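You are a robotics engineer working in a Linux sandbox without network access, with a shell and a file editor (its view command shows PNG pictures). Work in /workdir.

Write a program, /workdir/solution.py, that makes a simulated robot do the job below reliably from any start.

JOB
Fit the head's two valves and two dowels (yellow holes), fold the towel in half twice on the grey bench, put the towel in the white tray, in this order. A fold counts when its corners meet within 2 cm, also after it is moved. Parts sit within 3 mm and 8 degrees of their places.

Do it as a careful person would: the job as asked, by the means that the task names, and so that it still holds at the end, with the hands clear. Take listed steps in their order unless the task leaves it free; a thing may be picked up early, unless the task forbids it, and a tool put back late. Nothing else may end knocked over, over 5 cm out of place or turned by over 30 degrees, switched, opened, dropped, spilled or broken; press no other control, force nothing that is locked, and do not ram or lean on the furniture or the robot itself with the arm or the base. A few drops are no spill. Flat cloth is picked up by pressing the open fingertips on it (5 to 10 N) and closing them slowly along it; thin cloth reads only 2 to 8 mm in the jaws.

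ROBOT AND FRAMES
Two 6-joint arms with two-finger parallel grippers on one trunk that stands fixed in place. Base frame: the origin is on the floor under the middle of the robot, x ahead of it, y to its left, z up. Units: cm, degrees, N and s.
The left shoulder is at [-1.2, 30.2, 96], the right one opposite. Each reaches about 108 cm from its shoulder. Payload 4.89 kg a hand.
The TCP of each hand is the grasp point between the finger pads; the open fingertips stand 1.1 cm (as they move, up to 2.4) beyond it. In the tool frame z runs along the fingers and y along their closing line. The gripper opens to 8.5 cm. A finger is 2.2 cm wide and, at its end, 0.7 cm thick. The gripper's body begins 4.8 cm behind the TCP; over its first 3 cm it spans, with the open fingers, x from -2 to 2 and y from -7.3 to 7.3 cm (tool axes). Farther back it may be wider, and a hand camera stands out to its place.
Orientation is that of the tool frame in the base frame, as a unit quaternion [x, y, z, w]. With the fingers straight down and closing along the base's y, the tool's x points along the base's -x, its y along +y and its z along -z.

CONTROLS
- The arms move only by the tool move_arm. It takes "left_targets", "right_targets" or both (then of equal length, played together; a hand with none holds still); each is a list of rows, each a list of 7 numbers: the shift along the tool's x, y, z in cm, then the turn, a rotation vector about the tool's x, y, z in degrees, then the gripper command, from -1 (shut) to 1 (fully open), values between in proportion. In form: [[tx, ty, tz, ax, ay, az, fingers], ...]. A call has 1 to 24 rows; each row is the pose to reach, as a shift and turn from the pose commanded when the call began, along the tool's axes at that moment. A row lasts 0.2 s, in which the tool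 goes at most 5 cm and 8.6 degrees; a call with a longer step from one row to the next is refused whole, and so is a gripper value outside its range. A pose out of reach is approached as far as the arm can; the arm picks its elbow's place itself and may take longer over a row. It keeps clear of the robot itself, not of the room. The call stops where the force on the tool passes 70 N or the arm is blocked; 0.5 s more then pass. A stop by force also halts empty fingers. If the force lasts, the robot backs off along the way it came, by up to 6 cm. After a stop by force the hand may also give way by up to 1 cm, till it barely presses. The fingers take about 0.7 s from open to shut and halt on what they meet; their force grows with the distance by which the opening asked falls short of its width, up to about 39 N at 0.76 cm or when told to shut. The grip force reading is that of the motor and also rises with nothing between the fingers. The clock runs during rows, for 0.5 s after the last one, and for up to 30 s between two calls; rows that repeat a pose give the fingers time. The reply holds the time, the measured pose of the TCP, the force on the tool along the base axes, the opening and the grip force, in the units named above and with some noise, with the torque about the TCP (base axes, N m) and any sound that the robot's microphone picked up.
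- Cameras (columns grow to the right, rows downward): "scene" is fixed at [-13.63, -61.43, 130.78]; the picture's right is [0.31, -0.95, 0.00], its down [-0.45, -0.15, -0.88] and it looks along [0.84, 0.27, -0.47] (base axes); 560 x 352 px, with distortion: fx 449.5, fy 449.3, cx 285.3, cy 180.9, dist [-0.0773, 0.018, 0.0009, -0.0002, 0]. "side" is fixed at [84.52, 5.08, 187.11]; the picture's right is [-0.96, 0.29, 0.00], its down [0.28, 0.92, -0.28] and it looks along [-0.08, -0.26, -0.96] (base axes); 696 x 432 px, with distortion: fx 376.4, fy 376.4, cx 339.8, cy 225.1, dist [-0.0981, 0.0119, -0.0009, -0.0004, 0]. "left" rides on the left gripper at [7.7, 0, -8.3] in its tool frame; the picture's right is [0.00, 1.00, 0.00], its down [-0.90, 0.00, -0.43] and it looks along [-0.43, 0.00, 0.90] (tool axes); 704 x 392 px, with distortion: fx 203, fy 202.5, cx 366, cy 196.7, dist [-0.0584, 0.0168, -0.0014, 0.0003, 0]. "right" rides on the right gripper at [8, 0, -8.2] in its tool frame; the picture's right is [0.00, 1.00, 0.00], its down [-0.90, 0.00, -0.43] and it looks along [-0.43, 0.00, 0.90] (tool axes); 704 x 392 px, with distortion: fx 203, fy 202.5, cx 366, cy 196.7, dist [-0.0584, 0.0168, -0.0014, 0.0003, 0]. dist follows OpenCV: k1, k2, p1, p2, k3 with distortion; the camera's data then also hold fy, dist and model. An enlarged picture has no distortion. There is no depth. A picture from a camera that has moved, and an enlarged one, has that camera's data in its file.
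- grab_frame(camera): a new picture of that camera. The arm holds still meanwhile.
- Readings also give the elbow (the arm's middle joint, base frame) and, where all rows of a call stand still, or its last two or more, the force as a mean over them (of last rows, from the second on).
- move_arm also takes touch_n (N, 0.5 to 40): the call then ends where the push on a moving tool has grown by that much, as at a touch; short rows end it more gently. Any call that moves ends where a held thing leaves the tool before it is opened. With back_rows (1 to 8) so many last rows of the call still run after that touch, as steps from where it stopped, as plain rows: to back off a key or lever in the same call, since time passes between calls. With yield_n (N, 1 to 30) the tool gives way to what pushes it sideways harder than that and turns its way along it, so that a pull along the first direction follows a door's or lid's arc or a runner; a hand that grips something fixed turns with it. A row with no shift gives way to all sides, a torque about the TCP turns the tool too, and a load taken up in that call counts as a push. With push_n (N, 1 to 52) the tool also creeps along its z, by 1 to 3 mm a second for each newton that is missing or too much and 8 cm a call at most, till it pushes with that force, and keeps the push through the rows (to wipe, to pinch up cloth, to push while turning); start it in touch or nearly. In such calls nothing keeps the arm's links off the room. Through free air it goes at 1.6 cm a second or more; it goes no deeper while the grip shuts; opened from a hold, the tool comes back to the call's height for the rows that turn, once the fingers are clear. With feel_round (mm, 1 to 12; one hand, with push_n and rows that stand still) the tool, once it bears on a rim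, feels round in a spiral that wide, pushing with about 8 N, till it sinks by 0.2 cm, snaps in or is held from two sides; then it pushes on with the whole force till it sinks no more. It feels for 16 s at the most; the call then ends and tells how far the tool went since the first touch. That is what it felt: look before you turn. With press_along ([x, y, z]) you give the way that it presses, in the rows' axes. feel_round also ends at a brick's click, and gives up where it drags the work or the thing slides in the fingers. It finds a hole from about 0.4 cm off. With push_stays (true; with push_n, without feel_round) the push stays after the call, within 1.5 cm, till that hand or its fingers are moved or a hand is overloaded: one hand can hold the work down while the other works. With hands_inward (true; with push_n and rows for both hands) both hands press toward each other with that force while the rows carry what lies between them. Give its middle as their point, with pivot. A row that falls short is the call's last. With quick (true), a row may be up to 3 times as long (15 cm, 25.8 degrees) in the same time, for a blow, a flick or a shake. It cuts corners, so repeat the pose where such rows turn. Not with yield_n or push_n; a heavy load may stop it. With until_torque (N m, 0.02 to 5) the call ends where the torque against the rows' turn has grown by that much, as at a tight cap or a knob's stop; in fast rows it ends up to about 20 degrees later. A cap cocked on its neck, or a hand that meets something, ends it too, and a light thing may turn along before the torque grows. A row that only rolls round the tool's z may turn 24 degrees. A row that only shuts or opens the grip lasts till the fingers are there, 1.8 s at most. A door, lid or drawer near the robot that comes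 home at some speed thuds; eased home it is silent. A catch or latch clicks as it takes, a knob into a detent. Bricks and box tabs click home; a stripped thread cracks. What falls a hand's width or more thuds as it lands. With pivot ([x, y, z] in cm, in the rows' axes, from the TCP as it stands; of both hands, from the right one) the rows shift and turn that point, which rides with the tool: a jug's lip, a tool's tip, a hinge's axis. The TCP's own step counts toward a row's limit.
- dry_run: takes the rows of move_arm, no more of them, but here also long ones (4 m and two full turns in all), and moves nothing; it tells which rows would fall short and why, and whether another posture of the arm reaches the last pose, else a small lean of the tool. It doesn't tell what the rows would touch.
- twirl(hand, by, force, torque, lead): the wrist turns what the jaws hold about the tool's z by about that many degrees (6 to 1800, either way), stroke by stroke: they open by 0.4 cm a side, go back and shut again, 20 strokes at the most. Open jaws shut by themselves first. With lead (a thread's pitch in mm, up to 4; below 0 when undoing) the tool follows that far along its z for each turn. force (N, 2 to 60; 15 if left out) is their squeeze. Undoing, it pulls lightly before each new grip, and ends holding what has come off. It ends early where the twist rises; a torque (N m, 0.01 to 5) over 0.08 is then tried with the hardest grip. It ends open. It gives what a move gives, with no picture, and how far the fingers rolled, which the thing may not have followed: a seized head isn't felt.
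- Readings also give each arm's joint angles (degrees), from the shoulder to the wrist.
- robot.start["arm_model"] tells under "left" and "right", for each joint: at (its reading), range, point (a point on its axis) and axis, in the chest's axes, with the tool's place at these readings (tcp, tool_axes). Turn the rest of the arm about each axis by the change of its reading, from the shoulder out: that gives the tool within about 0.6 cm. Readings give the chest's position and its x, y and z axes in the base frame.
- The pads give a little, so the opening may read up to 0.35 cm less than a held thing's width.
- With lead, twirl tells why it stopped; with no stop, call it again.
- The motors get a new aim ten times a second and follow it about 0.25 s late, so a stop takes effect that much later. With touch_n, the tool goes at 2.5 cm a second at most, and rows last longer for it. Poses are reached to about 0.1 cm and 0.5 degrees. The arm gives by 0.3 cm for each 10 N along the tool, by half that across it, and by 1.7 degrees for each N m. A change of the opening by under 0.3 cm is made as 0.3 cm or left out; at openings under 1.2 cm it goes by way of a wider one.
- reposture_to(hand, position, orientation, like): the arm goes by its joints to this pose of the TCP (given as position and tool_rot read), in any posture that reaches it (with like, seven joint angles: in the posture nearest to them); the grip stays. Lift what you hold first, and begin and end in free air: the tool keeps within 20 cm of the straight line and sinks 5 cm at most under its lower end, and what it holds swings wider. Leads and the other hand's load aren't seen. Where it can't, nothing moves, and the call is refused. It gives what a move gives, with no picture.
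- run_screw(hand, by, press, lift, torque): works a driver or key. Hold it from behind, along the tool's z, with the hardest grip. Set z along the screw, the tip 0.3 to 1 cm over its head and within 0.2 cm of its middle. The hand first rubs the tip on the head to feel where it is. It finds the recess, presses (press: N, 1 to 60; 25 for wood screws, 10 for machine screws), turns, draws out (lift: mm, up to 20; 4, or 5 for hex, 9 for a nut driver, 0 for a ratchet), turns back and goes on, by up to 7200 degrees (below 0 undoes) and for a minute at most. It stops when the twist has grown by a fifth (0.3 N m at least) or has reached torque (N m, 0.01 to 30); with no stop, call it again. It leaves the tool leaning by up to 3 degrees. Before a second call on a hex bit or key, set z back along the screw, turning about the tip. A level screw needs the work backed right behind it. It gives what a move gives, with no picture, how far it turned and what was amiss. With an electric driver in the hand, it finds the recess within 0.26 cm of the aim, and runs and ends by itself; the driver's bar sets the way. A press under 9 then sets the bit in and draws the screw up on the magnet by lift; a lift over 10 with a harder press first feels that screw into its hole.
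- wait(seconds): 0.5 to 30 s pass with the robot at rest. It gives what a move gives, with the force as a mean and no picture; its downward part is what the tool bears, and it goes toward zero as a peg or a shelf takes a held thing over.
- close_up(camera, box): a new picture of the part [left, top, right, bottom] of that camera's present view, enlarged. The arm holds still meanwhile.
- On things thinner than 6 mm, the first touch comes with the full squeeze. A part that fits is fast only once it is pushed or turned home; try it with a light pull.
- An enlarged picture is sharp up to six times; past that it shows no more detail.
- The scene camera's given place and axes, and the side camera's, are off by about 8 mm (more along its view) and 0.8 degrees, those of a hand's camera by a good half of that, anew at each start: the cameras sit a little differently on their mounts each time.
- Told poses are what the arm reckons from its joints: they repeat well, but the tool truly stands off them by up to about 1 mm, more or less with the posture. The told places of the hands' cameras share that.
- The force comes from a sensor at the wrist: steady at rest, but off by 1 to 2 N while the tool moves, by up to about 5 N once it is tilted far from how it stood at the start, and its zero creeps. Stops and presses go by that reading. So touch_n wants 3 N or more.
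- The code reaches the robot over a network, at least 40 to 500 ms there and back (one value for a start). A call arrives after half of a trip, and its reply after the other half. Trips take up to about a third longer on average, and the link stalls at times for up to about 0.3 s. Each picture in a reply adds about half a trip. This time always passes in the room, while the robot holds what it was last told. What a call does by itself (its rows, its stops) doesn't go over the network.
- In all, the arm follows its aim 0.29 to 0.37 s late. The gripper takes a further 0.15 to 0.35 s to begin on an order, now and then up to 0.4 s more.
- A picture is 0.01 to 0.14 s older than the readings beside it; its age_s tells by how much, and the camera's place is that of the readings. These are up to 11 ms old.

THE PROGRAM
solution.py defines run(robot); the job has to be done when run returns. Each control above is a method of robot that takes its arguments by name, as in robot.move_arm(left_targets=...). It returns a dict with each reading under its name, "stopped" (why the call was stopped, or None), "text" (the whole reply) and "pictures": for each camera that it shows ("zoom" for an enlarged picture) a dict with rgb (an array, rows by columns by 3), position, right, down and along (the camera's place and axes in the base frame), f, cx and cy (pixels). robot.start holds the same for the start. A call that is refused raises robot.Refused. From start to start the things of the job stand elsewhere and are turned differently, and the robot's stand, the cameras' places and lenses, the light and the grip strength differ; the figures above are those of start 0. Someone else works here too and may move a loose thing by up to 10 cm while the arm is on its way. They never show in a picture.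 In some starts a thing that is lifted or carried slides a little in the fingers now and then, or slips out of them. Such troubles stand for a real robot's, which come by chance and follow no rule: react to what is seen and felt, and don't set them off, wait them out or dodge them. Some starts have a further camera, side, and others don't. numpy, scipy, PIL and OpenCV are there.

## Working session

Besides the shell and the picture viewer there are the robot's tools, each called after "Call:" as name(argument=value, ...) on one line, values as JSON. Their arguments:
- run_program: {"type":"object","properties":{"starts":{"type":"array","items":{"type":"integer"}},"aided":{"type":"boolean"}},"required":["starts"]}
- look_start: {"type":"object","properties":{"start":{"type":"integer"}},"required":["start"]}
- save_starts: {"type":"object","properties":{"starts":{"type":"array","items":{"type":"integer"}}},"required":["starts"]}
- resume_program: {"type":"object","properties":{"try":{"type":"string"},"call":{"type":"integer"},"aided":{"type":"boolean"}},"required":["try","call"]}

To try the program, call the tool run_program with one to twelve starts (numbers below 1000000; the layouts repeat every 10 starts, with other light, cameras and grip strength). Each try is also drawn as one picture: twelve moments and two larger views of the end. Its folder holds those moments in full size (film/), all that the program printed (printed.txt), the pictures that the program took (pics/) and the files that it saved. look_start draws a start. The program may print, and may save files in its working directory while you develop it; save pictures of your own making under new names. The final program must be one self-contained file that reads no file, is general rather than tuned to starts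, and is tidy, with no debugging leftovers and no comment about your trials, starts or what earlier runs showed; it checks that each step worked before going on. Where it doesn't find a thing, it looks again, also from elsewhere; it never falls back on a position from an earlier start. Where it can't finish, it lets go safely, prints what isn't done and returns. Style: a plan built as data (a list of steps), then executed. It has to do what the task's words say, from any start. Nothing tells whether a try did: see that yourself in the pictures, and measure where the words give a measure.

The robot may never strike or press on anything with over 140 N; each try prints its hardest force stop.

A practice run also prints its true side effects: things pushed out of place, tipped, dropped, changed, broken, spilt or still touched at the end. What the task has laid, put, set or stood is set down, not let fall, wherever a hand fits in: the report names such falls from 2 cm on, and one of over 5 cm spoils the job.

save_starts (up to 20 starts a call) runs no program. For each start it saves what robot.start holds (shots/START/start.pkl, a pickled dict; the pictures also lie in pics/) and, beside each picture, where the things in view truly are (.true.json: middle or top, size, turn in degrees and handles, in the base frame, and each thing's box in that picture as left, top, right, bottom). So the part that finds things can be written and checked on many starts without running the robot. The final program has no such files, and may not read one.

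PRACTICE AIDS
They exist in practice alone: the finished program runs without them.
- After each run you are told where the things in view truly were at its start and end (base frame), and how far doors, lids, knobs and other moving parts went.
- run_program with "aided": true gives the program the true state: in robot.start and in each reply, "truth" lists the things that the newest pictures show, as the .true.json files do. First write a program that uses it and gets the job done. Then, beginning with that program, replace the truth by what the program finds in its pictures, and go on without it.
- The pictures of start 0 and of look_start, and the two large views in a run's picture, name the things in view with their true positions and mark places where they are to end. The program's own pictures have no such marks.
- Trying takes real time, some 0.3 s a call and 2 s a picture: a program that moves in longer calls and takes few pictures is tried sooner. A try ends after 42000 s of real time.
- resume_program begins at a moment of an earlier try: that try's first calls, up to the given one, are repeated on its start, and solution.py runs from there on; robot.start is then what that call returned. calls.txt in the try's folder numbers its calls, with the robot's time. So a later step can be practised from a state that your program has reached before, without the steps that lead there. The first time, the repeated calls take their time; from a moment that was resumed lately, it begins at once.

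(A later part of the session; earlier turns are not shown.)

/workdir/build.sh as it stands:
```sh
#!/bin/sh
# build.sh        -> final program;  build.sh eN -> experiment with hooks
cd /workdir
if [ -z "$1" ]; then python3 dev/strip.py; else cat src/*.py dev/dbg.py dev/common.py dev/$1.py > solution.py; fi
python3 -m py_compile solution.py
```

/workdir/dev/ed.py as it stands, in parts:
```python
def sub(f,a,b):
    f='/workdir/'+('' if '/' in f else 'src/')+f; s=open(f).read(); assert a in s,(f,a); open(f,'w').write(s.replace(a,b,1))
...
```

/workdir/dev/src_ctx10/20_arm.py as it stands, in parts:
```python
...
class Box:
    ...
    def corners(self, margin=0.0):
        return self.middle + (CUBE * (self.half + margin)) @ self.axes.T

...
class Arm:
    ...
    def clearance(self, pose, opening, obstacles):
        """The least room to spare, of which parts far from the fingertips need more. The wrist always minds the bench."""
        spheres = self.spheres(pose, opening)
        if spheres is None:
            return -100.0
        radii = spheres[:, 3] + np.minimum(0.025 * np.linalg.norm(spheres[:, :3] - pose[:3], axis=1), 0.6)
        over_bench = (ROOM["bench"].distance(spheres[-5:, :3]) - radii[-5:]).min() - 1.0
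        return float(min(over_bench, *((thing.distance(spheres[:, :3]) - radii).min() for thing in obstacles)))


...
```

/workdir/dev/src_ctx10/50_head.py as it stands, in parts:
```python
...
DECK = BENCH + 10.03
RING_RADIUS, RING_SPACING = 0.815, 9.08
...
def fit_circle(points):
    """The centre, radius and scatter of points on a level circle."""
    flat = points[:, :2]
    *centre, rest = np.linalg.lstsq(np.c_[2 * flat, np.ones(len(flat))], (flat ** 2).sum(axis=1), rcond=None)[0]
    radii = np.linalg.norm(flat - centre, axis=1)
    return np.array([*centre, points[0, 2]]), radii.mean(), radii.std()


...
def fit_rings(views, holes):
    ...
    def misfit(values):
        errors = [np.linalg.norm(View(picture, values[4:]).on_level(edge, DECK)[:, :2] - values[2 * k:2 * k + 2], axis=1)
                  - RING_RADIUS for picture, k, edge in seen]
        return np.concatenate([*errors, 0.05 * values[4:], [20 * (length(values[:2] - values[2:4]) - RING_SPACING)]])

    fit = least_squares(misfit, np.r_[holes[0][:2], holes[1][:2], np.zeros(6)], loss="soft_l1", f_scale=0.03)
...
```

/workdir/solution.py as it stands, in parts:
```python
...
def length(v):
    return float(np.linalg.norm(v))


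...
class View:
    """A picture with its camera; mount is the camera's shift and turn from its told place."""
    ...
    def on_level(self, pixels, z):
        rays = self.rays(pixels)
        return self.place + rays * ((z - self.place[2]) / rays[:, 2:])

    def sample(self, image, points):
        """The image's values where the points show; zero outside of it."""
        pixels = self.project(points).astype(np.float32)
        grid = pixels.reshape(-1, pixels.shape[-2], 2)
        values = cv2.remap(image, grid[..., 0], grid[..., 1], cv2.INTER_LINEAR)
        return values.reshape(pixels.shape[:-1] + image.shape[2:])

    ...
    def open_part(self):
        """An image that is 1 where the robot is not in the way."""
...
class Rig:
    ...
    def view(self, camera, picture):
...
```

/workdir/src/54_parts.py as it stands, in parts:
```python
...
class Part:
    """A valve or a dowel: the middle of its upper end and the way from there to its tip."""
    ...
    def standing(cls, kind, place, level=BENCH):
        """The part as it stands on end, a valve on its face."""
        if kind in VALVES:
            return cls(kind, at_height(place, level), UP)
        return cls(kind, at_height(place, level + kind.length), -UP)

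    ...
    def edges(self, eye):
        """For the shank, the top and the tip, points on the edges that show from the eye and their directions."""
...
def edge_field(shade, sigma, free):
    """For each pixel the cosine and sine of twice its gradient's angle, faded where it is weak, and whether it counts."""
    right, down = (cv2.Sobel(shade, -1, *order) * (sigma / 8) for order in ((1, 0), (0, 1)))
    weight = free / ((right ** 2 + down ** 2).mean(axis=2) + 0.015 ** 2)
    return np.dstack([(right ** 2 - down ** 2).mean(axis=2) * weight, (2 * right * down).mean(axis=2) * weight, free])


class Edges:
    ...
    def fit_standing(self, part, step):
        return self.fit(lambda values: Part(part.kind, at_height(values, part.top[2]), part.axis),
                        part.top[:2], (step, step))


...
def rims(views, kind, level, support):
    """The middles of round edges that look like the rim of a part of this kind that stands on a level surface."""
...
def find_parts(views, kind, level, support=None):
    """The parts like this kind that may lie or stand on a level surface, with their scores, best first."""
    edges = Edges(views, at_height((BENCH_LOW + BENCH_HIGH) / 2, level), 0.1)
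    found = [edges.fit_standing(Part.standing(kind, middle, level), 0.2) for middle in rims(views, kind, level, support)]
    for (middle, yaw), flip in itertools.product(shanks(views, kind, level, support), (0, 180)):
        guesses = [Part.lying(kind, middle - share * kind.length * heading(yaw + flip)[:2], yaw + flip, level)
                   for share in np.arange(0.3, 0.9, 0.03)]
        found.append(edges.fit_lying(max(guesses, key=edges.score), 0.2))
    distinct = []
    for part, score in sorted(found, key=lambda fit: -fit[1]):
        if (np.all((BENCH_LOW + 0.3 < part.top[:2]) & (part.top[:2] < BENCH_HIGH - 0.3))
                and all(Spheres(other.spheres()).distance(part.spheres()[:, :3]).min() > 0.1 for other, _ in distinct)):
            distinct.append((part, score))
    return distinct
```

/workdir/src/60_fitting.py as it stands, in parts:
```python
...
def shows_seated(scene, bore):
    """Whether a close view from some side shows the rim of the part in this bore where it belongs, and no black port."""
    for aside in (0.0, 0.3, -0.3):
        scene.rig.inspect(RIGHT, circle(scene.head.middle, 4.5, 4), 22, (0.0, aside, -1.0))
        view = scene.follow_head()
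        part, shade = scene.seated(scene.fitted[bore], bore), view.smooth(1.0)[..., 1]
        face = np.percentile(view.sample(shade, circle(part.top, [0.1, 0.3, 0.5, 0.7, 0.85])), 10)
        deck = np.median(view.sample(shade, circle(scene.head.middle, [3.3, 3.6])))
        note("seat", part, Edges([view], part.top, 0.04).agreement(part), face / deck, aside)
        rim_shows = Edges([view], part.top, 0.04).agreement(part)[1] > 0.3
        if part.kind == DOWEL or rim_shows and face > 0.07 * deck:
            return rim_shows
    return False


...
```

```bash
cd /workdir && cat src/70_cloth.py src/80_folding.py
```

```text
# ---------------------------------------------------------------- finding the towel

TOWEL_LENGTH, TOWEL_WIDTH = 41.2, 29.4
CLOTH = BENCH + 0.2
Corner = namedtuple("Corner", "index tip inward askew reach")


def fit_line(points):
    """A point on the line through some level points, and its direction from the first to the last."""
    *way, x, y = cv2.fitLine(points[:, :2].astype(np.float32), cv2.DIST_L1, 0, 0.01, 0.01)[:, 0]
    way = at_height(way, 0.0)
    return np.array([x, y, points[0, 2]]), way * np.sign(way @ (points[-1] - points[0]))


def meeting(first, second):
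    """The point in which two level lines meet."""
    return first[0] + first[1] * cross(second[0] - first[0], second[1])[2] / cross(first[1], second[1])[2]


class Outline:
    """The towel as views show it on a level: points on its outline, anticlockwise, and how rough it looks.

    Beside a hem that lies flat all views show the bare ground; beside a fold some show its shadow or its bulk.
    """

    PER_CM = 4

    def __init__(self, views, level=CLOTH):
        self.chart = chart = Chart(BENCH_LOW - [8, 0], BENCH_HIGH + [0, 2], 8)
        blue = np.array([chart.draw(view, blueness(view), level) for view in views])
        self.mask = ndimage.binary_opening((blue.min(axis=0) > -0.1) & (blue.max(axis=0) > 0.1), iterations=2)
        bridge = cv2.getStructuringElement(cv2.MORPH_ELLIPSE, (2 * chart.scale + 1,) * 2)
        lines = outlines(cv2.morphologyEx(self.mask.astype(np.uint8), cv2.MORPH_CLOSE, bridge), 20 * chart.scale)
        if not lines:
            raise Setback("the towel is not to be seen")
        line = ndimage.gaussian_filter1d(chart.place(lines[0]), 1.5, axis=0, mode="wrap")
        self.openness = cv2.contourArea(line.astype(np.float32)) / (TOWEL_LENGTH * TOWEL_WIDTH)
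        run = np.r_[0, np.cumsum(np.linalg.norm(np.diff(line, axis=0), axis=1))]
        even = np.arange(0, run[-1], 1 / self.PER_CM)
        self.points = at_height(np.transpose([np.interp(even, run, values) for values in line.T]), level)
        self.middle = self.points.mean(axis=0)
        ahead, behind = (np.roll(self.points, way * 2 * self.PER_CM, axis=0) - self.points for way in (-1, 1))
        self.bend = np.degrees(np.arctan2(np.cross(ahead, behind)[:, 2], -(ahead * behind).sum(axis=1)))
        outward = np.array([unit(cross(step, UP)) for step in np.gradient(self.points, axis=0)])
        beside = self.points[:, None] + np.c_[[0.4, 0.65, 1.0, 1.5]] * outward[:, None]
        slopes, bulks = [], []
        for view in views:
            image = np.log(view.smooth(0.6) + 12)
            bulks.append(np.ptp(view.sample(image, beside)[..., 0], axis=1) * view.sample(view.open_part(), beside).min(1))
            shade = chart.draw(view, image, level)
            slopes.append(np.mean([ndimage.gaussian_gradient_magnitude(shade[..., k], 1.5) for k in range(3)], axis=0))
        slope = chart.scale * np.average(slopes, axis=0, weights=ndimage.minimum_filter(blue > 0.9, (1, 7, 7)) + 1e-4)
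        self.slope = np.where(self.mask, slope, 1.0)
        self.hem = 1 / (1 + (np.max(bulks, axis=0) / 0.2) ** 3)

    def indices(self, index, start, end):
        """Those of the outline's points between start and end, in cm after a point of it."""
        first, last = sorted(int(run * self.PER_CM) for run in (start, end))
        return (index + np.arange(first, last + 1)) % len(self.points)

    def stretch(self, index, start, end):
        return self.points[self.indices(index, start, end)]

    def hem_share(self, index, start, end):
        return self.hem[self.indices(index, start, end)].mean()

    def run(self, first, second, way):
        """How far it is along the outline from one corner to another, anticlockwise (1) or clockwise (-1)."""
        return way * (second.index - first.index) % len(self.points) / self.PER_CM

    def extreme(self, toward):
        return self.points[np.argmax(self.points @ heading(toward))]

    def squared(self, tip, outward):
        """Where a corner that points this way would lie if it were neither curled nor round."""
        near = self.points[np.linalg.norm(self.points - tip, axis=1) < 9] - tip
        return tip + sum((near @ heading(outward + side)).max() * heading(outward + side) for side in (-45, 45))

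    def quadrangle(self, facing):
        """The four corners of a folded towel, anticlockwise, first those of the side that faces about this way."""
        yaw = facing + wrap(4 * (cv2.minAreaRect(self.points[:, :2].astype(np.float32))[2] - facing)) / 4
        ends = [np.argmax(self.points @ heading(yaw + angle)) for angle in (-45, 45, 135, 225)]
        runs = (np.roll(ends, -1) - ends) % len(self.points) / self.PER_CM
        sides = [fit_line(self.stretch(end, 0.05 * run, 0.95 * run + 0.25)) for end, run in zip(ends, runs)]
        return np.array([meeting(sides[k - 1], sides[k]) for k in range(4)])

    def still_in(self, view):
        """Whether a later view shows cloth wherever this outline has it."""
        marks = self.chart.draw(view, blueness(view), self.middle[2])[ndimage.binary_erosion(self.mask, iterations=8)]
        note("still", None, (marks < -0.5).sum() / 64, (marks > 0.5).sum() / 64)
        return (marks < -0.5).sum() < 12 * self.chart.scale ** 2

    def roughness(self, places):
        cells = self.chart.cell(np.reshape(places, (-1, 3))).T[::-1]
        return np.minimum(ndimage.map_coordinates(self.slope, cells, order=1, cval=1.0), 1.0)

    def rumpled(self):
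        """The area of the edges and creases that show over 2 cm inside the outline."""
        inside = ndimage.distance_transform_edt(self.mask) > 2 * self.chart.scale
        return (self.slope[inside] > 0.3).sum() / self.chart.scale ** 2

    def corners(self):
        """The outline's corners, each with how far it is from square and how far the cloth lies flat from it."""
        found = []
        for index in np.flatnonzero(self.bend == np.maximum(ndimage.maximum_filter1d(self.bend, 17, mode="wrap"), 44)):
            before, after = fit_line(self.stretch(index, -4, -0.75)), fit_line(self.stretch(index, 0.75, 4))
            askew, inward = abs(angle_between(before[1], after[1]) - 90), bearing(after[1] - before[1])
            tip = meeting(before, after) if askew < 45 else self.points[index]
            if length(tip - self.points[index]) > 0.8:
                tip, askew = self.points[index], askew + 20
            ways = np.array([heading(inward + angle) for angle in range(-24, 25, 4)])
            reach = next(reach for reach in np.arange(2.0, 99.0, 0.25)
                         if self.roughness(tip + reach * ways).mean() > 0.22)
            found.append(Corner(index, tip, inward, askew, reach))
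        return found



# ---------------------------------------------------------------- handling cloth

FRONT = BENCH_LOW[0]
SIDES = {RIGHT: -1, LEFT: 1}
PINCH_OPENING, PINCH_INSET, PINCH_HEM = 4.0, 2.8, 5.7
EDGE_GAP = 0.45
TAKING_LEAN, LAYING_LEAN, TOED_IN = 58, 55, 98
WRIST_STEPS = np.array([*itertools.product((0, -5, 5, -12, 12), (0, -5, 5, -12, 12), (0,)),
                        *itertools.product((0, -8, 8), (0,), (-12, 12))], float)


def station_of(places):
    """The [x, y, z, ahead, span] of the hands at these places: the place between them, the bearing that
    has the left hand on its left and the right hand on its right, and how far the hands are apart."""
    middle = np.mean([place[:3] for place in places.values()], axis=0)
    across = sum(SIDES[hand] * (place[:2] - middle[:2]) for hand, place in places.items())
    return np.array([*middle, wrap(bearing(across) - 90) if across.any() else 0.0, length(across)])


def pinch_poses(rig, spots, opening, twists):
    """The most upright poses in which the hands pinch with a level closing line, or None.

    Each spot is a place and the bearing, across the closing line, on which the camera is wished.
    The wrists keep room to turn these bearings to the robot's left and right.
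    """
    options, ahead = [], station_of({hand: place for hand, (place, _) in spots.items()})[3]
    for hand, (place, outward) in spots.items():
        arm, things, found = rig.arms[hand], rig.surroundings(hand, ["bench", *spots]), []
        place = np.r_[np.clip(place[:2], BENCH_LOW + PINCH_INSET, BENCH_HIGH - PINCH_INSET), place[2]]
        turned = (wrap(ahead + 90 * SIDES[hand] - outward) - ahead) * (len(spots) - 1)
        for twist, pitch in itertools.product(twists, range(-35, 36, 5)):
            pose = arm.unwound(make_pose(place, pitch * heading(outward + twist), outward + twist - 180))
            if (abs(pose[5] + turned) < 180
                    and all(arm.clearance(shifted(pose, rise * UP), opening, things) > 1.0 for rise in (2.0, 5.0, 8.0))
                    and arm.clearance(shifted(pose, 2.0 * UP), opening, [ROOM["bench"]]) > 1.2):
                cost = pitch ** 2 + (0.3 * wrap(2 * twist)) ** 2 + 200 * (abs(twist) > 90)
                found.append((cost, pose, arm.spheres(pose, opening)))
        options.append(found)
    for choice in sorted(itertools.product(*options), key=lambda choice: sum(option[0] for option in choice)):
        first, last = choice[0][2], choice[-1][2]
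        if first is last or (Spheres(first).distance(last[:, :3]) - last[:, 3]).min() > 4.0:
            return {hand: option[1] for hand, option in zip(spots, choice)}
    return None


def holds_cloth(rig, hand):
    return rig.asked[hand] == 0.0 and rig.opening(hand) > 0.09


def check_hold(rig, hands):
    for hand in hands:
        if rig.asked[hand] == 0.0 and not holds_cloth(rig, hand):
            raise Setback(f"the {hand} hand has lost the towel")


def open_hands(rig, hands, opening):
    rig.play({hand: [rig.pose(hand)] for hand in hands}, dict.fromkeys(hands, [opening]))


def check_catch(rig, hands):
    """Lets the towel lie unless each of the hands has caught enough of it."""
    if min(map(rig.opening, hands)) < 0.135:
        open_hands(rig, hands, 1.5)
        raise Setback("the fingers missed the towel")


def press_on(rig, outline, poses, opening):
    """Sets the open fingertips on the towel at these poses."""
    low = {hand: shifted(pose, 1.1 * abs(axes_of(pose)[2, 0]) * UP + (tip_retreat(opening) - 1.2) * axes_of(pose)[:, 2])
           for hand, pose in poses.items()}
    order = sorted(poses, key=lambda hand: 4 * SIDES[hand] - poses[hand][0])
    if order[0] == LEFT:
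        rig.travel(RIGHT, REST[RIGHT])
    for hand in order:
        rig.travel(hand, shifted(low[hand], 5.0 * UP), opening=opening)
    if RIGHT in poses and not outline.still_in(rig.look(RIGHT)):
        raise Setback("the towel has moved")
    rig.move_both({hand: [pose] for hand, pose in low.items()}, step=0.5, touch_n=5)
    for _ in range(3):
        rig.play({hand: [rig.pose(hand)] * 7 for hand in poses}, push_n=7)
        if min(rig.force(hand)[2] for hand in poses) > 5.0:
            break


def pinch_up(rig, outline, poses):
    """Presses the open fingertips on the cloth and closes them slowly."""
    press_on(rig, outline, poses, PINCH_OPENING)
    note("pressed", None, *[(h, rig.pose(h)[2] + tip_retreat(PINCH_OPENING), rig.force(h)) for h in poses])
    widths = np.linspace(PINCH_OPENING, 0.0, 5)[1:]
    rig.play({hand: [rig.pose(hand)] * len(widths) for hand in poses}, dict.fromkeys(poses, widths), push_n=7)
    note("pinched", None, *[(h, rig.pose(h)[2], rig.force(h), rig.opening(h)) for h in poses])
    check_catch(rig, poses)


def lift_off(rig, hands):
    above = {hand: [shifted(rig.pose(hand), 4 * UP)] for hand in hands}
    if rig.move_both(above):
        rig.move_both(above)


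def slide(rig, outline, place, goals, by):
    """Slides the towel under the right hand's fingertips from a place to the goals, turning it on the first leg."""
    def poses(yaw):
        return [make_pose(at_height(spot, CLOTH - tip_retreat(FULL_OPENING)), yaw=yaw + by * (spot is not place))
                for spot in (place, *goals)]

    for yaw in sorted(range(-150, 151, 15), key=lambda yaw: abs(wrap(2 * (yaw + by - 90))) + 0.2 * abs(yaw + by / 2)):
        if all(rig.arms[RIGHT].clearance(pose, FULL_OPENING, rig.surroundings(RIGHT, ["bench"])) > 1.0
               for pose in poses(yaw)):
            break
    else:
        raise Setback("the right hand has no room to slide the towel")
    press_on(rig, outline, {RIGHT: make_pose(at_height(place, CLOTH), yaw=yaw)}, FULL_OPENING)
    for pose in poses(yaw)[1:]:
        rig.move(RIGHT, np.r_[pose[:2], rig.pose(RIGHT)[2], pose[3:]], step=1.0, angle=6, push_n=8)
    lift_off(rig, [RIGHT])


def slide_by_corners(rig, outline, corners, goals, inset):
    """Slides a left and a right corner of the towel to their goals, with a hand this far behind each."""
    def spots(left, right):
        along = unit(right - left)
        return {hand: (corner + side * 4.0 * along + inset * cross(UP, along), bearing(-side * along))
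                for hand, corner, side in ((RIGHT, right, -1), (LEFT, left, 1))}

    for twist in (0, 30, -30, 90, -90):
        first, last = (pinch_poses(rig, spots(*pair), PINCH_OPENING, [twist]) for pair in (corners, goals))
        if first and last:
            break
    else:
        raise Setback("the hands have no room to slide the towel")
    note("corner slide", None, first, last)
    press_on(rig, outline, first, PINCH_OPENING)
    rig.move_both({hand: [rig.pose(hand) + last[hand] - first[hand]] for hand in first}, step=0.7, angle=4, push_n=8)
    lift_off(rig, first)


def edge_pose(place, opening, lean, yaw):
    """The pose for a grip on an edge from the front, with the lower fingertip at the place."""
    pose = make_pose(place, lean * heading(yaw - 90 * np.sign(yaw)), yaw)
    _, across, along = axes_of(pose).T
    return shifted(pose, tip_retreat(opening) * along + opening / 2 * np.sign(across[2]) * across)


def take_overhang(rig, sides):
    """Scoops up the cloth that juts over the bench's front edge, each hand at its y and yaw, and shuts the jaws."""
    def poses(gap, z, opening):
        return {hand: edge_pose((FRONT - gap, y, z), opening, TAKING_LEAN, yaw) for hand, (y, yaw) in sides.items()}

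    for hand, pose in poses(4.5, BENCH - 2.5, 7.0).items():
        rig.travel(hand, pose, opening=7.0)
    way = [poses(EDGE_GAP, BENCH - 2.5, 7.0), poses(EDGE_GAP, BENCH - 0.1, 7.0)]
    rig.move_both({hand: [pose[hand] for pose in way] for hand in sides}, step=1.0)
    widths = [*np.linspace(7.0, 0.0, 8)[1:], 0.0, 0.0, 0.0]
    rig.play({hand: [poses(EDGE_GAP, BENCH + 0.1, width)[hand] for width in widths] for hand in sides},
             dict.fromkeys(sides, widths))
    note("taken", None, *[(h, rig.force(h), rig.opening(h)) for h in sides])
    check_catch(rig, sides)


class Grasp:
    """The hands that hold the towel, both or one, and the yaws at which the cloth between them is not twisted."""

    def __init__(self, rig, poses=None, spots=()):
        self.rig, self.yaws = rig, {}
        self.poses = poses or {hand: rig.pose(hand) for hand in SIDES if holds_cloth(rig, hand)}
        for hand, pose in self.poses.items():
            outward = spots[hand][1] if len(spots) == 2 else self.station[3] + 90 * SIDES[hand]
            self.yaws[hand] = 90 * SIDES[hand] * (1 if abs(wrap(pose[5] - outward)) < 90 else -1)

    @property
    def station(self):
        return station_of(self.poses)

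    def leaning(self, hand, poses, lean):
        """The hand's pose, changed a little if it then leans more nearly as wished or has more room."""
        rig = self.rig
        things = rig.surroundings(hand, ["bench", *poses])
        for other in poses.keys() - {hand}:
            spheres = rig.arms[other].spheres(poses[other], 2.0)
            things += [] if spheres is None else [Spheres(spheres)]
        choices = poses[hand] + np.pad(WRIST_STEPS, ((0, 0), (3, 0)))
        rooms = np.array([rig.arms[hand].clearance(pose, 2.0, things) for pose in choices])
        askew = np.hypot(0.006 * (choices[:, 3] - lean), 0.012 * choices[:, 4]) + 0.02 * np.abs(WRIST_STEPS[:, 2])
        rooms[np.linalg.norm(choices[:, 3:5], axis=1) > 78] = -100.0
        best = np.argmin(4 * np.exp(-rooms / 1.4) + askew)
        return choices[best], rooms[best]

    def plan(self, stations, lean=0.0):
        """The hands' poses along the stations, or None where they have no room."""
        poses, last, path = dict(self.poses), self.station, []
        for end in stations:
            count = int(np.ceil(max(length((end - last)[[0, 1, 2, 4]]) / 3, abs(end[3] - last[3]) / 10, 1)))
            for station in np.linspace(last, end, count + 1)[1:]:
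                for hand in poses:
                    place = station[:3] + SIDES[hand] * station[4] / 2 * heading(station[3] + 90)
                    pose = poses[hand] = make_pose(place, poses[hand][3:5], poses[hand][5] + station[3] - last[3])
                    by = np.clip(wrap(station[3] + self.yaws[hand] - pose[5]), -7, 7)
                    if self.rig.arms[hand].spheres(np.r_[pose[:5], pose[5] + 3 * by], 2.0) is not None:
                        pose[5] += by
                for hand in poses:
                    poses[hand], room = self.leaning(hand, poses, lean)
                    if room < 0.8:
                        note("no room", None, hand, poses, room)
                        return None
                path.append(dict(poses))
                last = station
        return path

    def go(self, *stations, lean=0.0, step=1.5, **options):
        path = self.plan(stations, lean)
        if path is None:
            raise Setback("the hands have no room to carry the towel")
        self.follow(*path, step=step + 0.01, **options)

    def follow(self, *path, **options):
        self.rig.move_both({hand: [poses[hand] for poses in path] for hand in self.poses}, **options)
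        self.poses = {hand: self.rig.pose(hand) for hand in self.poses}
        note("at", None, self.station, *[(h, self.poses[h][3:].round(), self.rig.opening(h)) for h in self.poses])
        check_hold(self.rig, self.poses)

    def pull(self):
        self.rig.play({hand: [self.rig.pose(hand)] * 3 for hand in SIDES})
        return (self.rig.force(RIGHT) - self.rig.force(LEFT))[1] / 2

    def draw_taut(self):
        """Moves the hands apart till the cloth between them pulls, and tells their span."""
        slack, widest = self.pull(), TOWEL_WIDTH - 1.5
        for _ in range(4):
            self.go(np.r_[self.station[:4], widest], step=0.2, touch_n=3)
            if self.station[4] > widest - 0.5 or self.pull() - slack > 1.8:
                break
        note("pull", None, self.station[4])
        return self.station[4]

    def untwist(self, hand):
        """Turns a hand half round in case it holds a flap the wrong way round. Tells whether that gave more span."""
        span, turned = self.station[4], np.r_[np.zeros(5), 180.0 * SIDES[hand]]
        self.go(self.station - [0, 0, 0, 0, 3.5])
        if any(self.rig.clearance(hand, self.poses[hand] + part * turned, 2.0) < 1.0 for part in np.linspace(0, 1, 19)):
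            turned *= 0
        for way in (1, -1):
            self.follow({**self.poses, hand: self.poses[hand] + way * turned})
            self.yaws[hand] += way * turned[5]
            if self.draw_taut() > span - 0.5:
                break
        return self.station[4] > span + 0.5 and way == 1
```

```bash
cd /workdir && cat src/84_towel.py
```

```text
# ---------------------------------------------------------------- folding the towel

TOWEL_VIEWS = (((20, -8), 0), ((0, 25), 45), ((0, 0), 150))
TURNED_PINCHES = (0, 30, -30, 60, -60, 180, 150, -150)
FROM_SIDE = 2.3
LANES = (-9.0, 0.0)
FAIRLY_OPEN, LEAST_PROMISE = 0.5, 0.005
# By the number of folds: the length of the edge to take next, the towel's depth behind that edge,
# how far behind it the fingers press to slide the towel, how far it then juts over the bench,
# and how far from the bench's front edge the opposite one should come to lie when it is trailed.
Shape = namedtuple("Shape", "edge depth press overhang trailed")
SHAPES = (Shape(TOWEL_WIDTH, TOWEL_LENGTH, 6.0, 2.0, 6.7),
          Shape(TOWEL_LENGTH / 2, TOWEL_WIDTH, TOWEL_WIDTH / 2, 2.3, 6.4),
          Shape(TOWEL_WIDTH / 2, TOWEL_LENGTH / 2, TOWEL_LENGTH / 4, 2.2, None))


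def look_at_towel(scene, place=None, level=CLOTH):
    """Notes the towel's outline as the right camera shows it from three sides."""
    rig, views = scene.rig, []
    rig.travel(LEFT, REST[LEFT])
    middle = at_height(find_heap(scene.look_round()).middle if place is None else place, BENCH)
    for lean, yaw in TOWEL_VIEWS[::1 if rig.pose(RIGHT)[5] < 75 else -1]:
        choices = [(length(more), rig.facing(RIGHT, middle, 45 - more[0] / 2, np.add(lean, more), yaw, (0.0, -0.25)))
                   for more in itertools.product(range(0, 26, 5), range(-40, 31, 10))]
        rig.travel(RIGHT, rig.first_free(RIGHT, choices, FULL_OPENING, 2.0), opening=0.0)
        views.append(rig.zoom(RIGHT, middle, 26))
    scene.towel = Outline(scene.blotted(views, "head", "pipe"), level)
    tw(rig)
    return scene.towel


def corner_spot(corner, way, from_side=FROM_SIDE):
    """Where to pinch at a corner for the edge that leaves it anticlockwise (1) or clockwise (-1)."""
    along, body = corner.inward - 45 * way, corner.inward + 45 * way
    return corner.tip + from_side * heading(along) + PINCH_INSET * heading(body), along + 180


def corner_spots(outline, corner, other, way):
    """The spots at two corners. Where an open towel is too narrow, they lie near the hem of the flap that is folded in."""
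    missing = (TOWEL_WIDTH - outline.run(corner, other, way)) * (outline.openness > FAIRLY_OPEN)
    ends = ((corner, way), (other, -way))
    folded = np.array([(1.01 - outline.hem_share(end.index, 0, -15 * along)) ** 2 for end, along in ends])
    insets = np.clip(missing * folded / folded.sum() - FROM_SIDE, FROM_SIDE, 4.2)
    return [corner_spot(*end, inset) for end, inset in zip(ends, insets)]


def genuine(outline, corner):
    """The chance that a corner of the outline is one of the towel's own, which lie flat and have hung lowest."""
    behind = min(corner.tip[0] - outline.extreme(180)[0], 15)
    odds = np.exp(4 * outline.hem_share(corner.index, -4, 4) + 0.05 * min(corner.reach, 8) - 0.09 * behind - 1.6)
    return odds / (1 + odds)


def hem_likeness(outline, corner, run, bar):
    """How much the outline from a corner on, for this run and in about the bar's direction, looks like a short hem."""
    passed = outline.indices(corner.index, 0, run)
    breadth, depth = (max(np.ptp(outline.points @ line), TOWEL_WIDTH) for line in (bar, cross(UP, bar)))
    gaps = np.clip(0.9 - outline.hem[passed], 0, 1).sum() / outline.PER_CM
    notches = np.clip(-outline.bend[passed] - 15, 0, 180).sum() / outline.PER_CM
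    in_front = np.clip(-np.sign(run) * bar[1], 0, 1) * np.interp(outline.openness, (0.38, 0.48), (0, 1))
    flaws = max((TOWEL_WIDTH - abs(run)) / 20, (abs(run) - TOWEL_WIDTH) / 5) + gaps / 12 + notches / 100
    return np.exp(1.2 * in_front + np.clip((depth - breadth) / 4, -1.5, 1.5) - flaws)


def edge_spots(outline, corner, way, corners):
    """Pairs of spots at a corner and far along an edge from it, each with its promise of spanning a short hem."""
    pairs = []
    others = [(outline.run(corner, other, way), genuine(outline, other), other) for other in corners]
    for run in range(13, 28, 2):
        point, along = fit_line(outline.stretch(corner.index, way * run - 2, way * run + 2))
        place = point + PINCH_INSET * cross(UP, along)
        worth = 0.15 + 0.35 * outline.hem_share(corner.index, way * run - 2, way * run + 2)
        worth *= run / TOWEL_WIDTH * np.exp(-outline.roughness(circle(place, [0.5, 1.0, 1.5])).mean())
        pairs.append((run + FROM_SIDE, worth, corner_spot(corner, way), (place, bearing(way * along))))
    for run, chance, other in others:
        pairs.append((run, 0.4 * run / TOWEL_WIDTH + chance ** 2, *corner_spots(outline, corner, other, way)))
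    for run, worth, first, second in pairs:
        if length(second[0] - first[0]) > 8.5 and run < TOWEL_WIDTH + 8:
            worth *= genuine(outline, corner) * np.prod([1 - chance for at, chance, _ in others if 0 < at < run])
            yield worth * hem_likeness(outline, corner, way * run, unit(second[0] - first[0])), first, second


def pinch_spots(outline, doubt):
    """Spots for the hands, the best first; with doubt, chance has a say. One hand alone is the last resort."""
    corners = sorted(outline.corners(), key=lambda corner: -genuine(outline, corner))
    pairs = [pair for corner in corners for way in (1, -1) for pair in edge_spots(outline, corner, way, corners)]
    for promise, *spots in sorted(pairs, key=lambda pair: -pair[0] * np.random.lognormal(0.0, doubt))[:12]:
        if promise > LEAST_PROMISE:
            note("promise", None, 100 * promise)
            yield dict(zip((RIGHT, LEFT), sorted(spots, key=lambda spot: spot[0] @ heading(125))))
    for corner in corners:
        yield {RIGHT: corner_spot(corner, 1)}
    for toward in range(0, 360, 45):
        yield {RIGHT: (outline.extreme(toward) - 4.0 * heading(toward), toward + 90)}


def beside_head(rig):
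    """The least y of the towel's middle at which the towel and the hand that folds it have room beside the head."""
    boxes = [rig.obstacles[name] for name in ("head", "pipe")]
    for side in max(box.corners()[:, 1].max() for box in boxes) + np.arange(3, 12, 0.5):
        folding = edge_pose((FRONT + 10, side + FROM_SIDE, BENCH + 2), 0.0, LAYING_LEAN, TOED_IN)
        if rig.arms[RIGHT].clearance(folding, 0.0, boxes) > 0.5:
            break
    return side + TOWEL_WIDTH / 2


def lane_middle(rig):
    """The y along which the towel is laid out."""
    return float(np.clip(beside_head(rig), *LANES))


def clear_lane(scene):
    """Draws the head a little to the right if the bench is too narrow for the towel on its left."""
    if beside_head(scene.rig) > max(LANES):
        scene.survey()
        draw_head_aside(scene, heading(-90))


def laying(y, span, hanging, lying, dip=3.0):
    """Stations that hang the towel before the bench, brush its hem over the edge and lay this much of it down."""
    way = [(-4, -2), (-4, dip), (7 + dip, dip), (5 + lying, lying - 2.5), (5.5 + lying, lying + 2)]
    return [np.array([FRONT + x, y, BENCH + hanging - down, 0.0, span]) for x, down in way]


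def lifting(grasp, y, hanging):
    """Stations that bring the towel past the head and lift it clear of the bench."""
    start = grasp.station
    way = [np.r_[start[:2], max(start[2], BENCH + 10), start[3:]]]
    if start[1] < y - 15:
        way = [np.r_[start[0], passed, BENCH + 25, start[3:]] for passed in (start[1], y - 5)]
    return [*way, np.r_[FRONT + 8, y, BENCH + hanging + 4, 0.0, start[4]]]


def hem_is_caught(grasp):
    """Whether the cameras of both hands show cloth over the bench's front edge."""
    if len(grasp.poses) < 2:
        return False
    chart = Chart((FRONT - 1.0, BENCH_LOW[1]), (FRONT + 0.5, BENCH_HIGH[1]), 4)
    blue = [chart.draw(view, blueness(view), CLOTH) for view in map(grasp.rig.look, SIDES)]
    note("hem", None, (np.min(blue, axis=0) > 0.1).sum() / 16)
    tw(grasp.rig)
    return (np.min(blue, axis=0) > 0.1).sum() > chart.scale ** 2


def lay_out(grasp, hanging, lay_flat=False):
    """Lifts the towel, draws it taut between the hands, trails it onto the bench and lets go of it."""
    y = lane_middle(grasp.rig)
    if len(grasp.poses) == 1:
        hanging = np.hypot(TOWEL_LENGTH, TOWEL_WIDTH) - PINCH_INSET
    grasp.go(*lifting(grasp, y, hanging), step=2)
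    span = grasp.station[4]
    if len(grasp.poses) == 2 and span + 1.6 < grasp.draw_taut() < TOWEL_WIDTH - 2 * FROM_SIDE - 0.5 and lay_flat:
        any(grasp.untwist(hand) for hand in SIDES)
    HOOK("hanging")
    grasp.go(*laying(y, max(grasp.station[4] - 0.5, 0.0), hanging, 18, 5.0)[:3])
    for _ in range(4):
        if not hem_is_caught(grasp):
            break
        grasp.go(grasp.station + [1.5, 0, 1.0, 0, 0], step=0.7)
    for far in np.arange(FRONT + 37, FRONT + 20, -4):
        end = grasp.station + min(far - grasp.station[0], grasp.station[2] - BENCH - 4.5) * np.array([1, 0, -1, 0, 0])
        way = [end, np.r_[end[:2], BENCH + 4.5, end[3:]]]
        if grasp.plan([*way, way[-1] + [0, 0, 8, 0, 0]]):
            break
    grasp.go(*way)
    open_hands(grasp.rig, grasp.poses, 4.0)
    grasp.go(grasp.station + [0, 0, 8, 0, 0])


def near_edge(outline):
    """The left and right corner of the spread towel's near edge."""
    if outline.openness < 0.45:
        raise Setback("the towel does not lie open")
    corners = [corner for corner in outline.corners() if corner.askew < 20 and not -1.2 < corner.tip[0] - FRONT < 0.3]
    note("corners", None, outline.openness, [(c.tip[:2], round(c.inward), float(c.reach)) for c in outline.corners()])
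    for left, right in itertools.permutations(corners, 2):
        edge = right.tip - left.tip
        askew = max(abs(wrap(corner.inward - bearing(edge) - angle)) for corner, angle in ((left, 45), (right, 135)))
        if (min(left.reach, right.reach) > 5 and abs(length(edge) - TOWEL_WIDTH) < 1.0 and askew < 10
                and outline.run(left, right, 1) < TOWEL_WIDTH + 3 and abs(wrap(bearing(edge) + 90)) < 45):
            return left.tip, right.tip
    raise Setback("the towel's near edge does not lie flat")


def packet(outline, shape, facing):
    """The corners of the folded towel, if it is neat and has this shape behind the side that faces this way."""
    corners = outline.quadrangle(facing)
    sides = np.roll(corners, -1, axis=0) - corners
    excess = np.linalg.norm(sides, axis=1) - [shape.edge, shape.depth] * 2
    ragged = np.max([(outline.points - corner) @ cross(unit(side), UP) for corner, side in zip(corners, sides)], axis=0)
    note("packet", None, corners[:, :2], excess, ragged.min(), ragged.max(), outline.rumpled())
    if any(excess > [0.6, 1.15] * 2) or excess.min() < -1.3 or np.abs(ragged).max() > 1.3 or outline.rumpled() > 3.0:
        raise Setback("the towel's corners do not meet")
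    return corners


def check_towel(scene, folds):
    """The left and right corner of the edge to take next, if the towel lies as it should with so many folds."""
    outline = scene.towel or look_at_towel(scene)
    scene.folds = None
    corners = packet(outline, SHAPES[folds], scene.facing) if folds else near_edge(outline)
    scene.folds = folds
    return corners[:2]


def draw_near(rig, outline):
    """Slides a towel that lies far back toward the bench's front edge, by its near side. Tells whether it did."""
    near = outline.points[np.argmin(outline.points[:, 0] + np.abs(outline.points[:, 1] - outline.middle[1]))]
    way = (FRONT + 7 - outline.extreme(180)[0], lane_middle(rig) - outline.middle[1], 0.0)
    poses = way[0] < -8 and pinch_poses(rig, {RIGHT: (near + [4.0, 0, 0], 180)}, PINCH_OPENING, TURNED_PINCHES)
    if not poses or rig.clearance(RIGHT, shifted(poses[RIGHT], way), PINCH_OPENING, ["bench"]) < 1.0:
        return False
    press_on(rig, outline, poses, PINCH_OPENING)
    rig.shift(RIGHT, way, step=1.0, push_n=8)
    lift_off(rig, poses)
    return True


def spread(scene):
    """Pinches the towel at a corner and far along its edge, and lays it out so that the opposite edge lies flat."""
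    rig, outline = scene.rig, scene.towel or look_at_towel(scene)
    for name in ("loose", "towel"):
        rig.obstacles.pop(name, None)
    scene.towel, scene.spreads = None, scene.spreads + 1
    y, hanging = lane_middle(rig), TOWEL_LENGTH - PINCH_HEM
    for spots in pinch_spots(outline, np.clip(0.3 * (scene.spreads - 3), 0.0, 0.8)):
        poses = pinch_poses(rig, spots, PINCH_OPENING, TURNED_PINCHES)
        note("spots", None, spots, poses)
        grasp = poses and Grasp(rig, poses, spots)
        if grasp and grasp.plan(lifting(grasp, y, hanging)):
            break
        if scene.spreads % 3 and draw_near(rig, outline):
            raise Setback("the towel lay too far back for the hands")
    else:
        raise Setback("the hands cannot get at the towel")
    pinch_up(rig, outline, poses)
    lay_out(Grasp(rig, spots=spots), hanging, outline.openness > FAIRLY_OPEN)
    look_at_towel(scene, (78.0, y))
    check_towel(scene, 0)
    scene.spreads = 0


def edge_to_take(scene, folds):
    if scene.folds != folds:
        raise Undone("the towel has to be laid out anew")
    return check_towel(scene, folds)


def take_edge(scene, left, right, y, grips):
    """Slides the edge between two corners over the bench's front edge at this y, and grips it there.

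    Each grip tells how far to the left of the edge's middle a hand takes it, and at what yaw.
    """
    rig, outline, shape = scene.rig, scene.towel, SHAPES[scene.folds]
    inward = wrap(bearing(right - left) + 90)
    scene.towel = None
    if scene.folds:
        goals = [(FRONT + 17, lane_middle(rig) + 2)] * (abs(inward) > 25) + [(FRONT - shape.overhang + shape.press, y)]
        slide(rig, outline, (left + right) / 2 + shape.press * heading(inward), goals, -inward)
    else:
        goals = [(FRONT - shape.overhang, y + side * length(right - left) / 2) for side in (1, -1)]
        slide_by_corners(rig, outline, (left, right), at_height(goals, CLOTH), shape.press)
    scene.facing = 180
    take_overhang(rig, {hand: (y + aside, yaw) for hand, (aside, yaw) in grips.items()})
    HOOK("taken")


def edge_poses(left, right, span, inset, height):
    """The hands' poses over the edge between two corners."""
    along = heading(bearing(right - left))
    middle = at_height((left + right) / 2 + inset * cross(UP, along), BENCH + height)
    return {hand: edge_pose(middle - side * span / 2 * along, 0.0, LAYING_LEAN, -side * TOED_IN)
            for hand, side in SIDES.items()}


def align_left_camera(rig, left, right):
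    """Corrects the left camera's place by a corner that the right one has measured."""
    rig.travel(RIGHT, REST[RIGHT])
    rig.travel(LEFT, edge_poses(left, right, TOWEL_WIDTH - 2 * FROM_SIDE, 6.5, 7.0)[LEFT], opening=0.0)
    view = rig.look(LEFT)
    outline, outward = Outline([view]), bearing(left - right) + 45
    error = left - outline.squared(outline.extreme(outward), outward)
    if length(error) < 2.0:
        rig.mounts[LEFT][:3] += error @ view.axes
    rig.travel(LEFT, REST[LEFT])
    note("left mount", None, rig.mounts[LEFT])


def lower_corners(rig):
    """The left and right corner of the edge that lies below the hands."""
    left, right = (Outline([rig.look(hand)]) for hand in (LEFT, RIGHT))
    tips = left.extreme(135), right.extreme(225)
    outward = bearing(tips[0] - tips[1]) + 90
    return np.array([left.squared(tips[0], outward - 45), right.squared(tips[1], outward + 45)])


def bend(grasp, shape, span, earlier):
    """Trails the hanging towel onto the bench and turns back over it where that bends it in its middle.

    Gives the corners of the edge that then lies below the hands, or None if it does not lie well.
    """
    rig, y, held = grasp.rig, lane_middle(grasp.rig), shape.overhang - EDGE_GAP
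    way = laying(y, span, shape.depth - held, shape.depth / 2)
    grasp.go(grasp.station + [3, 0, 10, 0, 0], way[0] + [6, 0, 0, 0, 0], *way[:2], lean=25)
    grasp.go(*way[2:4], lean=25, step=1.0)
    outline = Outline([rig.look(RIGHT)])
    ahead = outline.squared(outline.extreme(225), 225)[0] - FRONT - shape.trailed
    note("ahead", None, ahead)
    if abs(ahead) > 4.5:
        return None
    expected = at_height([(FRONT + 5 + ahead - earlier, y + side * shape.edge / 2) for side in (1, -1)], CLOTH)
    grasp.go(way[4] + [ahead - earlier, 0, 0, 0, 0], lean=25, step=1.0)
    grasp.follow(edge_poses(*expected, span, held + 5.5, 7.0), step=1.0)
    tips = lower_corners(rig)
    note("tips", None, tips)
    tw(rig)
    return tips if np.abs(tips - expected).max() < 6.0 and abs(length(tips[0] - tips[1]) - shape.edge) < 2.0 else None


def turn_over(rig, folds, span):
    """Lays the held towel's lower edge down and the held edge onto it. Gives the corners that then meet.

    Where the lower edge is drawn away as the upper one comes, the towel is bent anew, with an earlier turn.
    """
    grasp, shape, earlier = Grasp(rig), SHAPES[folds], 0.0
    inset = shape.overhang - EDGE_GAP
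    for allowed in (1.0, 1.2, 1.5, 1.8):
        tips = bend(grasp, shape, span, earlier)
        if tips is None:
            continue
        grasp.follow(edge_poses(*tips, span, inset + 1.4, 3.0), edge_poses(*tips, span, inset, 1.5), step=0.5)
        nearest = [Outline([rig.look(hand)]).extreme(180)[0] for hand in (LEFT, RIGHT)]
        drawn = np.clip(tips[:, 0] - nearest, 0, 3).mean()
        note("drawn", None, drawn)
        tw(rig)
        if drawn < allowed:
            break
        earlier += 1.0
    else:
        raise Setback("the towel's lower edge does not lie where it should")
    open_hands(rig, SIDES, 1.3)
    grasp.follow(*({hand: shifted(pose, back) for hand, pose in grasp.poses.items()}
                   for back in ((-4, 0, 0.5), (-7, 0, 5))), step=0.7)
    return tips


def fold(scene, folds):
    """Takes an edge of the towel that has so many folds, and brings it onto the opposite one."""
    left, right = edge_to_take(scene, folds)
    if not folds:
        align_left_camera(scene.rig, left, right)
    span = length(right - left) - 2 * FROM_SIDE
    grips = {hand: (side * span / 2, -side * TOED_IN) for hand, side in SIDES.items()}
    take_edge(scene, left, right, lane_middle(scene.rig), grips)
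    scene.folds = None
    tips = turn_over(scene.rig, folds, span)
    scene.facing = 90
    look_at_towel(scene, tips.mean(axis=0) + [SHAPES[folds].depth / 4, 0, 0])
    check_towel(scene, folds + 1)


# ---------------------------------------------------------------- putting the towel away

CARRIED = SHAPES[2].depth - SHAPES[2].overhang + EDGE_GAP
LAID = (TRAY_SIZE[0] - SHAPES[2].depth) / 2 + CARRIED - 1.5
OFF_MIDDLE, DRAWBAR = 1.4, 12.5
TOWING, OVER_RIM = 2.5, 7.0


def towing_pose(rig, place, height, way, wished=-10):
    """The pose, this high over the bench, of the hand that tows the towel this way, tilted about as wished."""
    place = at_height(place, BENCH + height)
    choices = [(abs(tilt - wished) + 3 * abs(toe),
                make_pose(place, tilt * heading(way) + toe * heading(way + 90), way + 90))
               for tilt in range(-40, 41, 5) for toe in range(-16, 25, 2)]
    return rig.first_free(RIGHT, choices, 2.0, min(1.5, (height - Tray.FLOOR) / 3))


def over_tray(rig, beyond, height):
    """The pose of the towing hand this far past the tray's left rim."""
    tray = rig.obstacles["tray"]
    way = wrap(2 * (tray.yaw + 90)) / 2 - 90
    place = tray.middle + (beyond - TRAY_SIZE[0] / 2) * heading(way) + 0.3 * heading(way + 90)
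    return towing_pose(rig, place, height, way)


def tow(scene, poses, step):
    scene.rig.move(RIGHT, *poses, step=step)
    scene.facing = scene.rig.pose(RIGHT)[5] - 90
    note("carry", None, poses[-1], scene.rig.opening(RIGHT))
    check_hold(scene.rig, [RIGHT])


def way_to_rim(rig):
    """Poses that swing the towel round on the bench by its held end, and tow it up to the tray's left rim."""
    pivot, end = rig.pose(RIGHT)[:2] + [DRAWBAR + 0.8, 0], over_tray(rig, -12, OVER_RIM)[:2] + [2, 0]
    ways = np.linspace(180, bearing(end - pivot) % 360, 14)
    swing = [towing_pose(rig, pivot + (DRAWBAR + 0.1 * k) * heading(way)[:2], TOWING, way, min(5 * k - 30, -5))
             for k, way in enumerate(ways)]
    return [*swing, towing_pose(rig, end, 5.0, ways[-1]), over_tray(rig, -2, OVER_RIM)]


def stow(scene):
    """Takes the folded towel by its short closed side and tows it over the rim into the tray."""
    rig, edge = scene.rig, edge_to_take(scene, 2)
    tray = rig.obstacles["tray"] = find_tray(scene.blotted(scene.look_round(), "head", "pipe"))
    take_edge(scene, *edge, max(lane_middle(rig), 2.0), {RIGHT: (-OFF_MIDDLE, -90)})
    tow(scene, way_to_rim(rig), 0.8)
    shown = Edges([rig.look(RIGHT)], tray.middle, 0.2).agreement(tray)
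    note("tray", None, shown)
    tw(rig)
    if sorted(shown)[1] < 0.18:
        raise Setback("the tray has moved")
    scene.folds = None
    tow(scene, [over_tray(rig, *spot) for spot in ((4, OVER_RIM), (9, 6.2), (13, 5), (17, 3.8), (LAID, 2.2))], 1.0)
    rig.grip(RIGHT, 1.6)
    tow(scene, [over_tray(rig, *spot) for spot in ((LAID + 1, 3.4), (LAID + 2, 3.9), (LAID + 2, 8.4))], 0.7)
    corners = packet(look_at_towel(scene, tray.middle, CLOTH + Tray.FLOOR + 0.4), SHAPES[2], scene.facing)
    if (np.abs((corners - tray.middle) @ tray.axes) > tray.half).any():
        raise Setback("the towel does not lie within the tray")


def put_towel_down(scene):
    """Gets the hands clear after a setback, and lays the towel on the bench if they still hold it."""
    rig = scene.rig
    rig.stand(RIGHT, 3)
    free = [hand for hand in (LEFT, RIGHT) if not holds_cloth(rig, hand)]
    for hand in free:
        for _ in range(2):
            if rig.pose(hand)[2] < BENCH + 4:
                rig.shift(hand, 2.0 * UP - 5.0 * axes_of(rig.pose(hand))[:, 2], step=1.0)
        if len(free) == 1:
            rig.travel(hand, REST[hand])
    if len(free) < 2:
        scene.towel = scene.folds = None
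        lay_out(Grasp(rig), TOWEL_LENGTH - 2.0)


def stop_towing(scene):
    """Gets the towing hand clear after a setback, and leaves the towel lying where it is."""
    rig = scene.rig
    if holds_cloth(rig, RIGHT):
        down = max(rig.pose(RIGHT)[2] - BENCH - TOWING, 0.1)
        rig.shift(RIGHT, down * (heading(scene.facing) - UP), step=0.5, touch_n=4)
        rig.grip(RIGHT, 1.6)
        lift_off(rig, [RIGHT])
    put_towel_down(scene)
```

```bash
cd /workdir && cat > dev/p1.py <<'E'
from ed import *
sub('50_head.py','''    *centre, rest = np.linalg.lstsq(np.c_[2 * flat, np.ones(len(flat))], (flat ** 2).sum(axis=1), rcond=None)[0]
''','''    centre = np.linalg.lstsq(np.c_[2 * flat, np.ones(len(flat))], (flat ** 2).sum(axis=1), rcond=None)[0][:2]
''')
sub('20_arm.py','"""The least room to spare, of which parts far from the fingertips need more. The wrist always minds the bench."""','"""The least room to spare; parts far from the fingertips need more. The wrist always minds the bench."""')
sub('50_head.py','''        errors = [np.linalg.norm(View(picture, values[4:]).on_level(edge, DECK)[:, :2] - values[2 * k:2 * k + 2], axis=1)
                  - RING_RADIUS for picture, k, edge in seen]
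        return np.concatenate([*errors, 0.05 * values[4:], [20 * (length(values[:2] - values[2:4]) - RING_SPACING)]])
''','''        centres, mount = values[:4].reshape(2, 2), values[4:]
        errors = [np.linalg.norm(View(picture, mount).on_level(edge, DECK)[:, :2] - centres[k], axis=1) - RING_RADIUS
                  for picture, k, edge in seen]
        return np.concatenate([*errors, 0.05 * mount, [20 * (length(centres[0] - centres[1]) - RING_SPACING)]])
''')
sub('54_parts.py','"""For each pixel the cosine and sine of twice its gradient\'s angle, faded where it is weak, and whether it counts."""','"""For each pixel the cosine and sine of twice its gradient\'s angle, faded if weak, and whether it counts."""')
sub('54_parts.py','''    found = [edges.fit_standing(Part.standing(kind, middle, level), 0.2) for middle in rims(views, kind, level, support)]
''','''    found = [edges.fit_standing(Part.standing(kind, middle, level), 0.2)
             for middle in rims(views, kind, level, support)]
''')
sub('60_fitting.py','"""Whether a close view from some side shows the rim of the part in this bore where it belongs, and no black port."""','"""Whether some close view shows the rim of the part in this bore where it belongs, and no black port."""')
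sub('70_cloth.py','''            bulks.append(np.ptp(view.sample(image, beside)[..., 0], axis=1) * view.sample(view.open_part(), beside).min(1))
''','''            in_sight = view.sample(view.open_part(), beside).min(axis=1)
            bulks.append(np.ptp(view.sample(image, beside)[..., 0], axis=1) * in_sight)
''')
sub('84_towel.py','"""The spots at two corners. Where an open towel is too narrow, they lie near the hem of the flap that is folded in."""','"""The spots at two corners. Where an open towel is too narrow, they lie near the hem of its folded-in flap."""')
sub('70_cloth.py','        return found\n\n\n\n','        return found\n\n\n')
E
python3 dev/p1.py; ./build.sh; grep -n -B3 "^# ---" solution.py | grep -c "^[0-9]*-$"; grep -c "^# ---" solution.py; grep -n "truth\|open(\|pickle\|import" solution.py | grep -v "_open(\|opening(" ; cp solution.py dev/final_a.py
```

```text
unused arg edges eye
2431 lines
27
14
6:import functools
7:import itertools
8:from collections import namedtuple
10:import cv2
11:import numpy as np
12:from scipy import ndimage
13:from scipy.optimize import least_squares, minimize
14:from scipy.spatial.transform import Rotation
Traceback (most recent call last):
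  File "/workdir/dev/p1.py", line 25, in <module>
    sub('70_cloth.py','        return found\n\n\n\n','        return found\n\n\n')
    ~~~^^^^^^^^^^^^^^^^^^^^^^^^^^^^^^^^^^^^^^^^^^^^^^^^^^^^^^^^^^^^^^^^^^^^^^^^^^^
  File "/workdir/dev/ed.py", line 2, in sub
    f='/workdir/'+('' if '/' in f else 'src/')+f; s=open(f).read(); assert a in s,(f,a); open(f,'w').write(s.replace(a,b,1))
                                                                           ^^^^^^
AssertionError: ('/workdir/src/70_cloth.py', '        return found\n\n\n\n')
```

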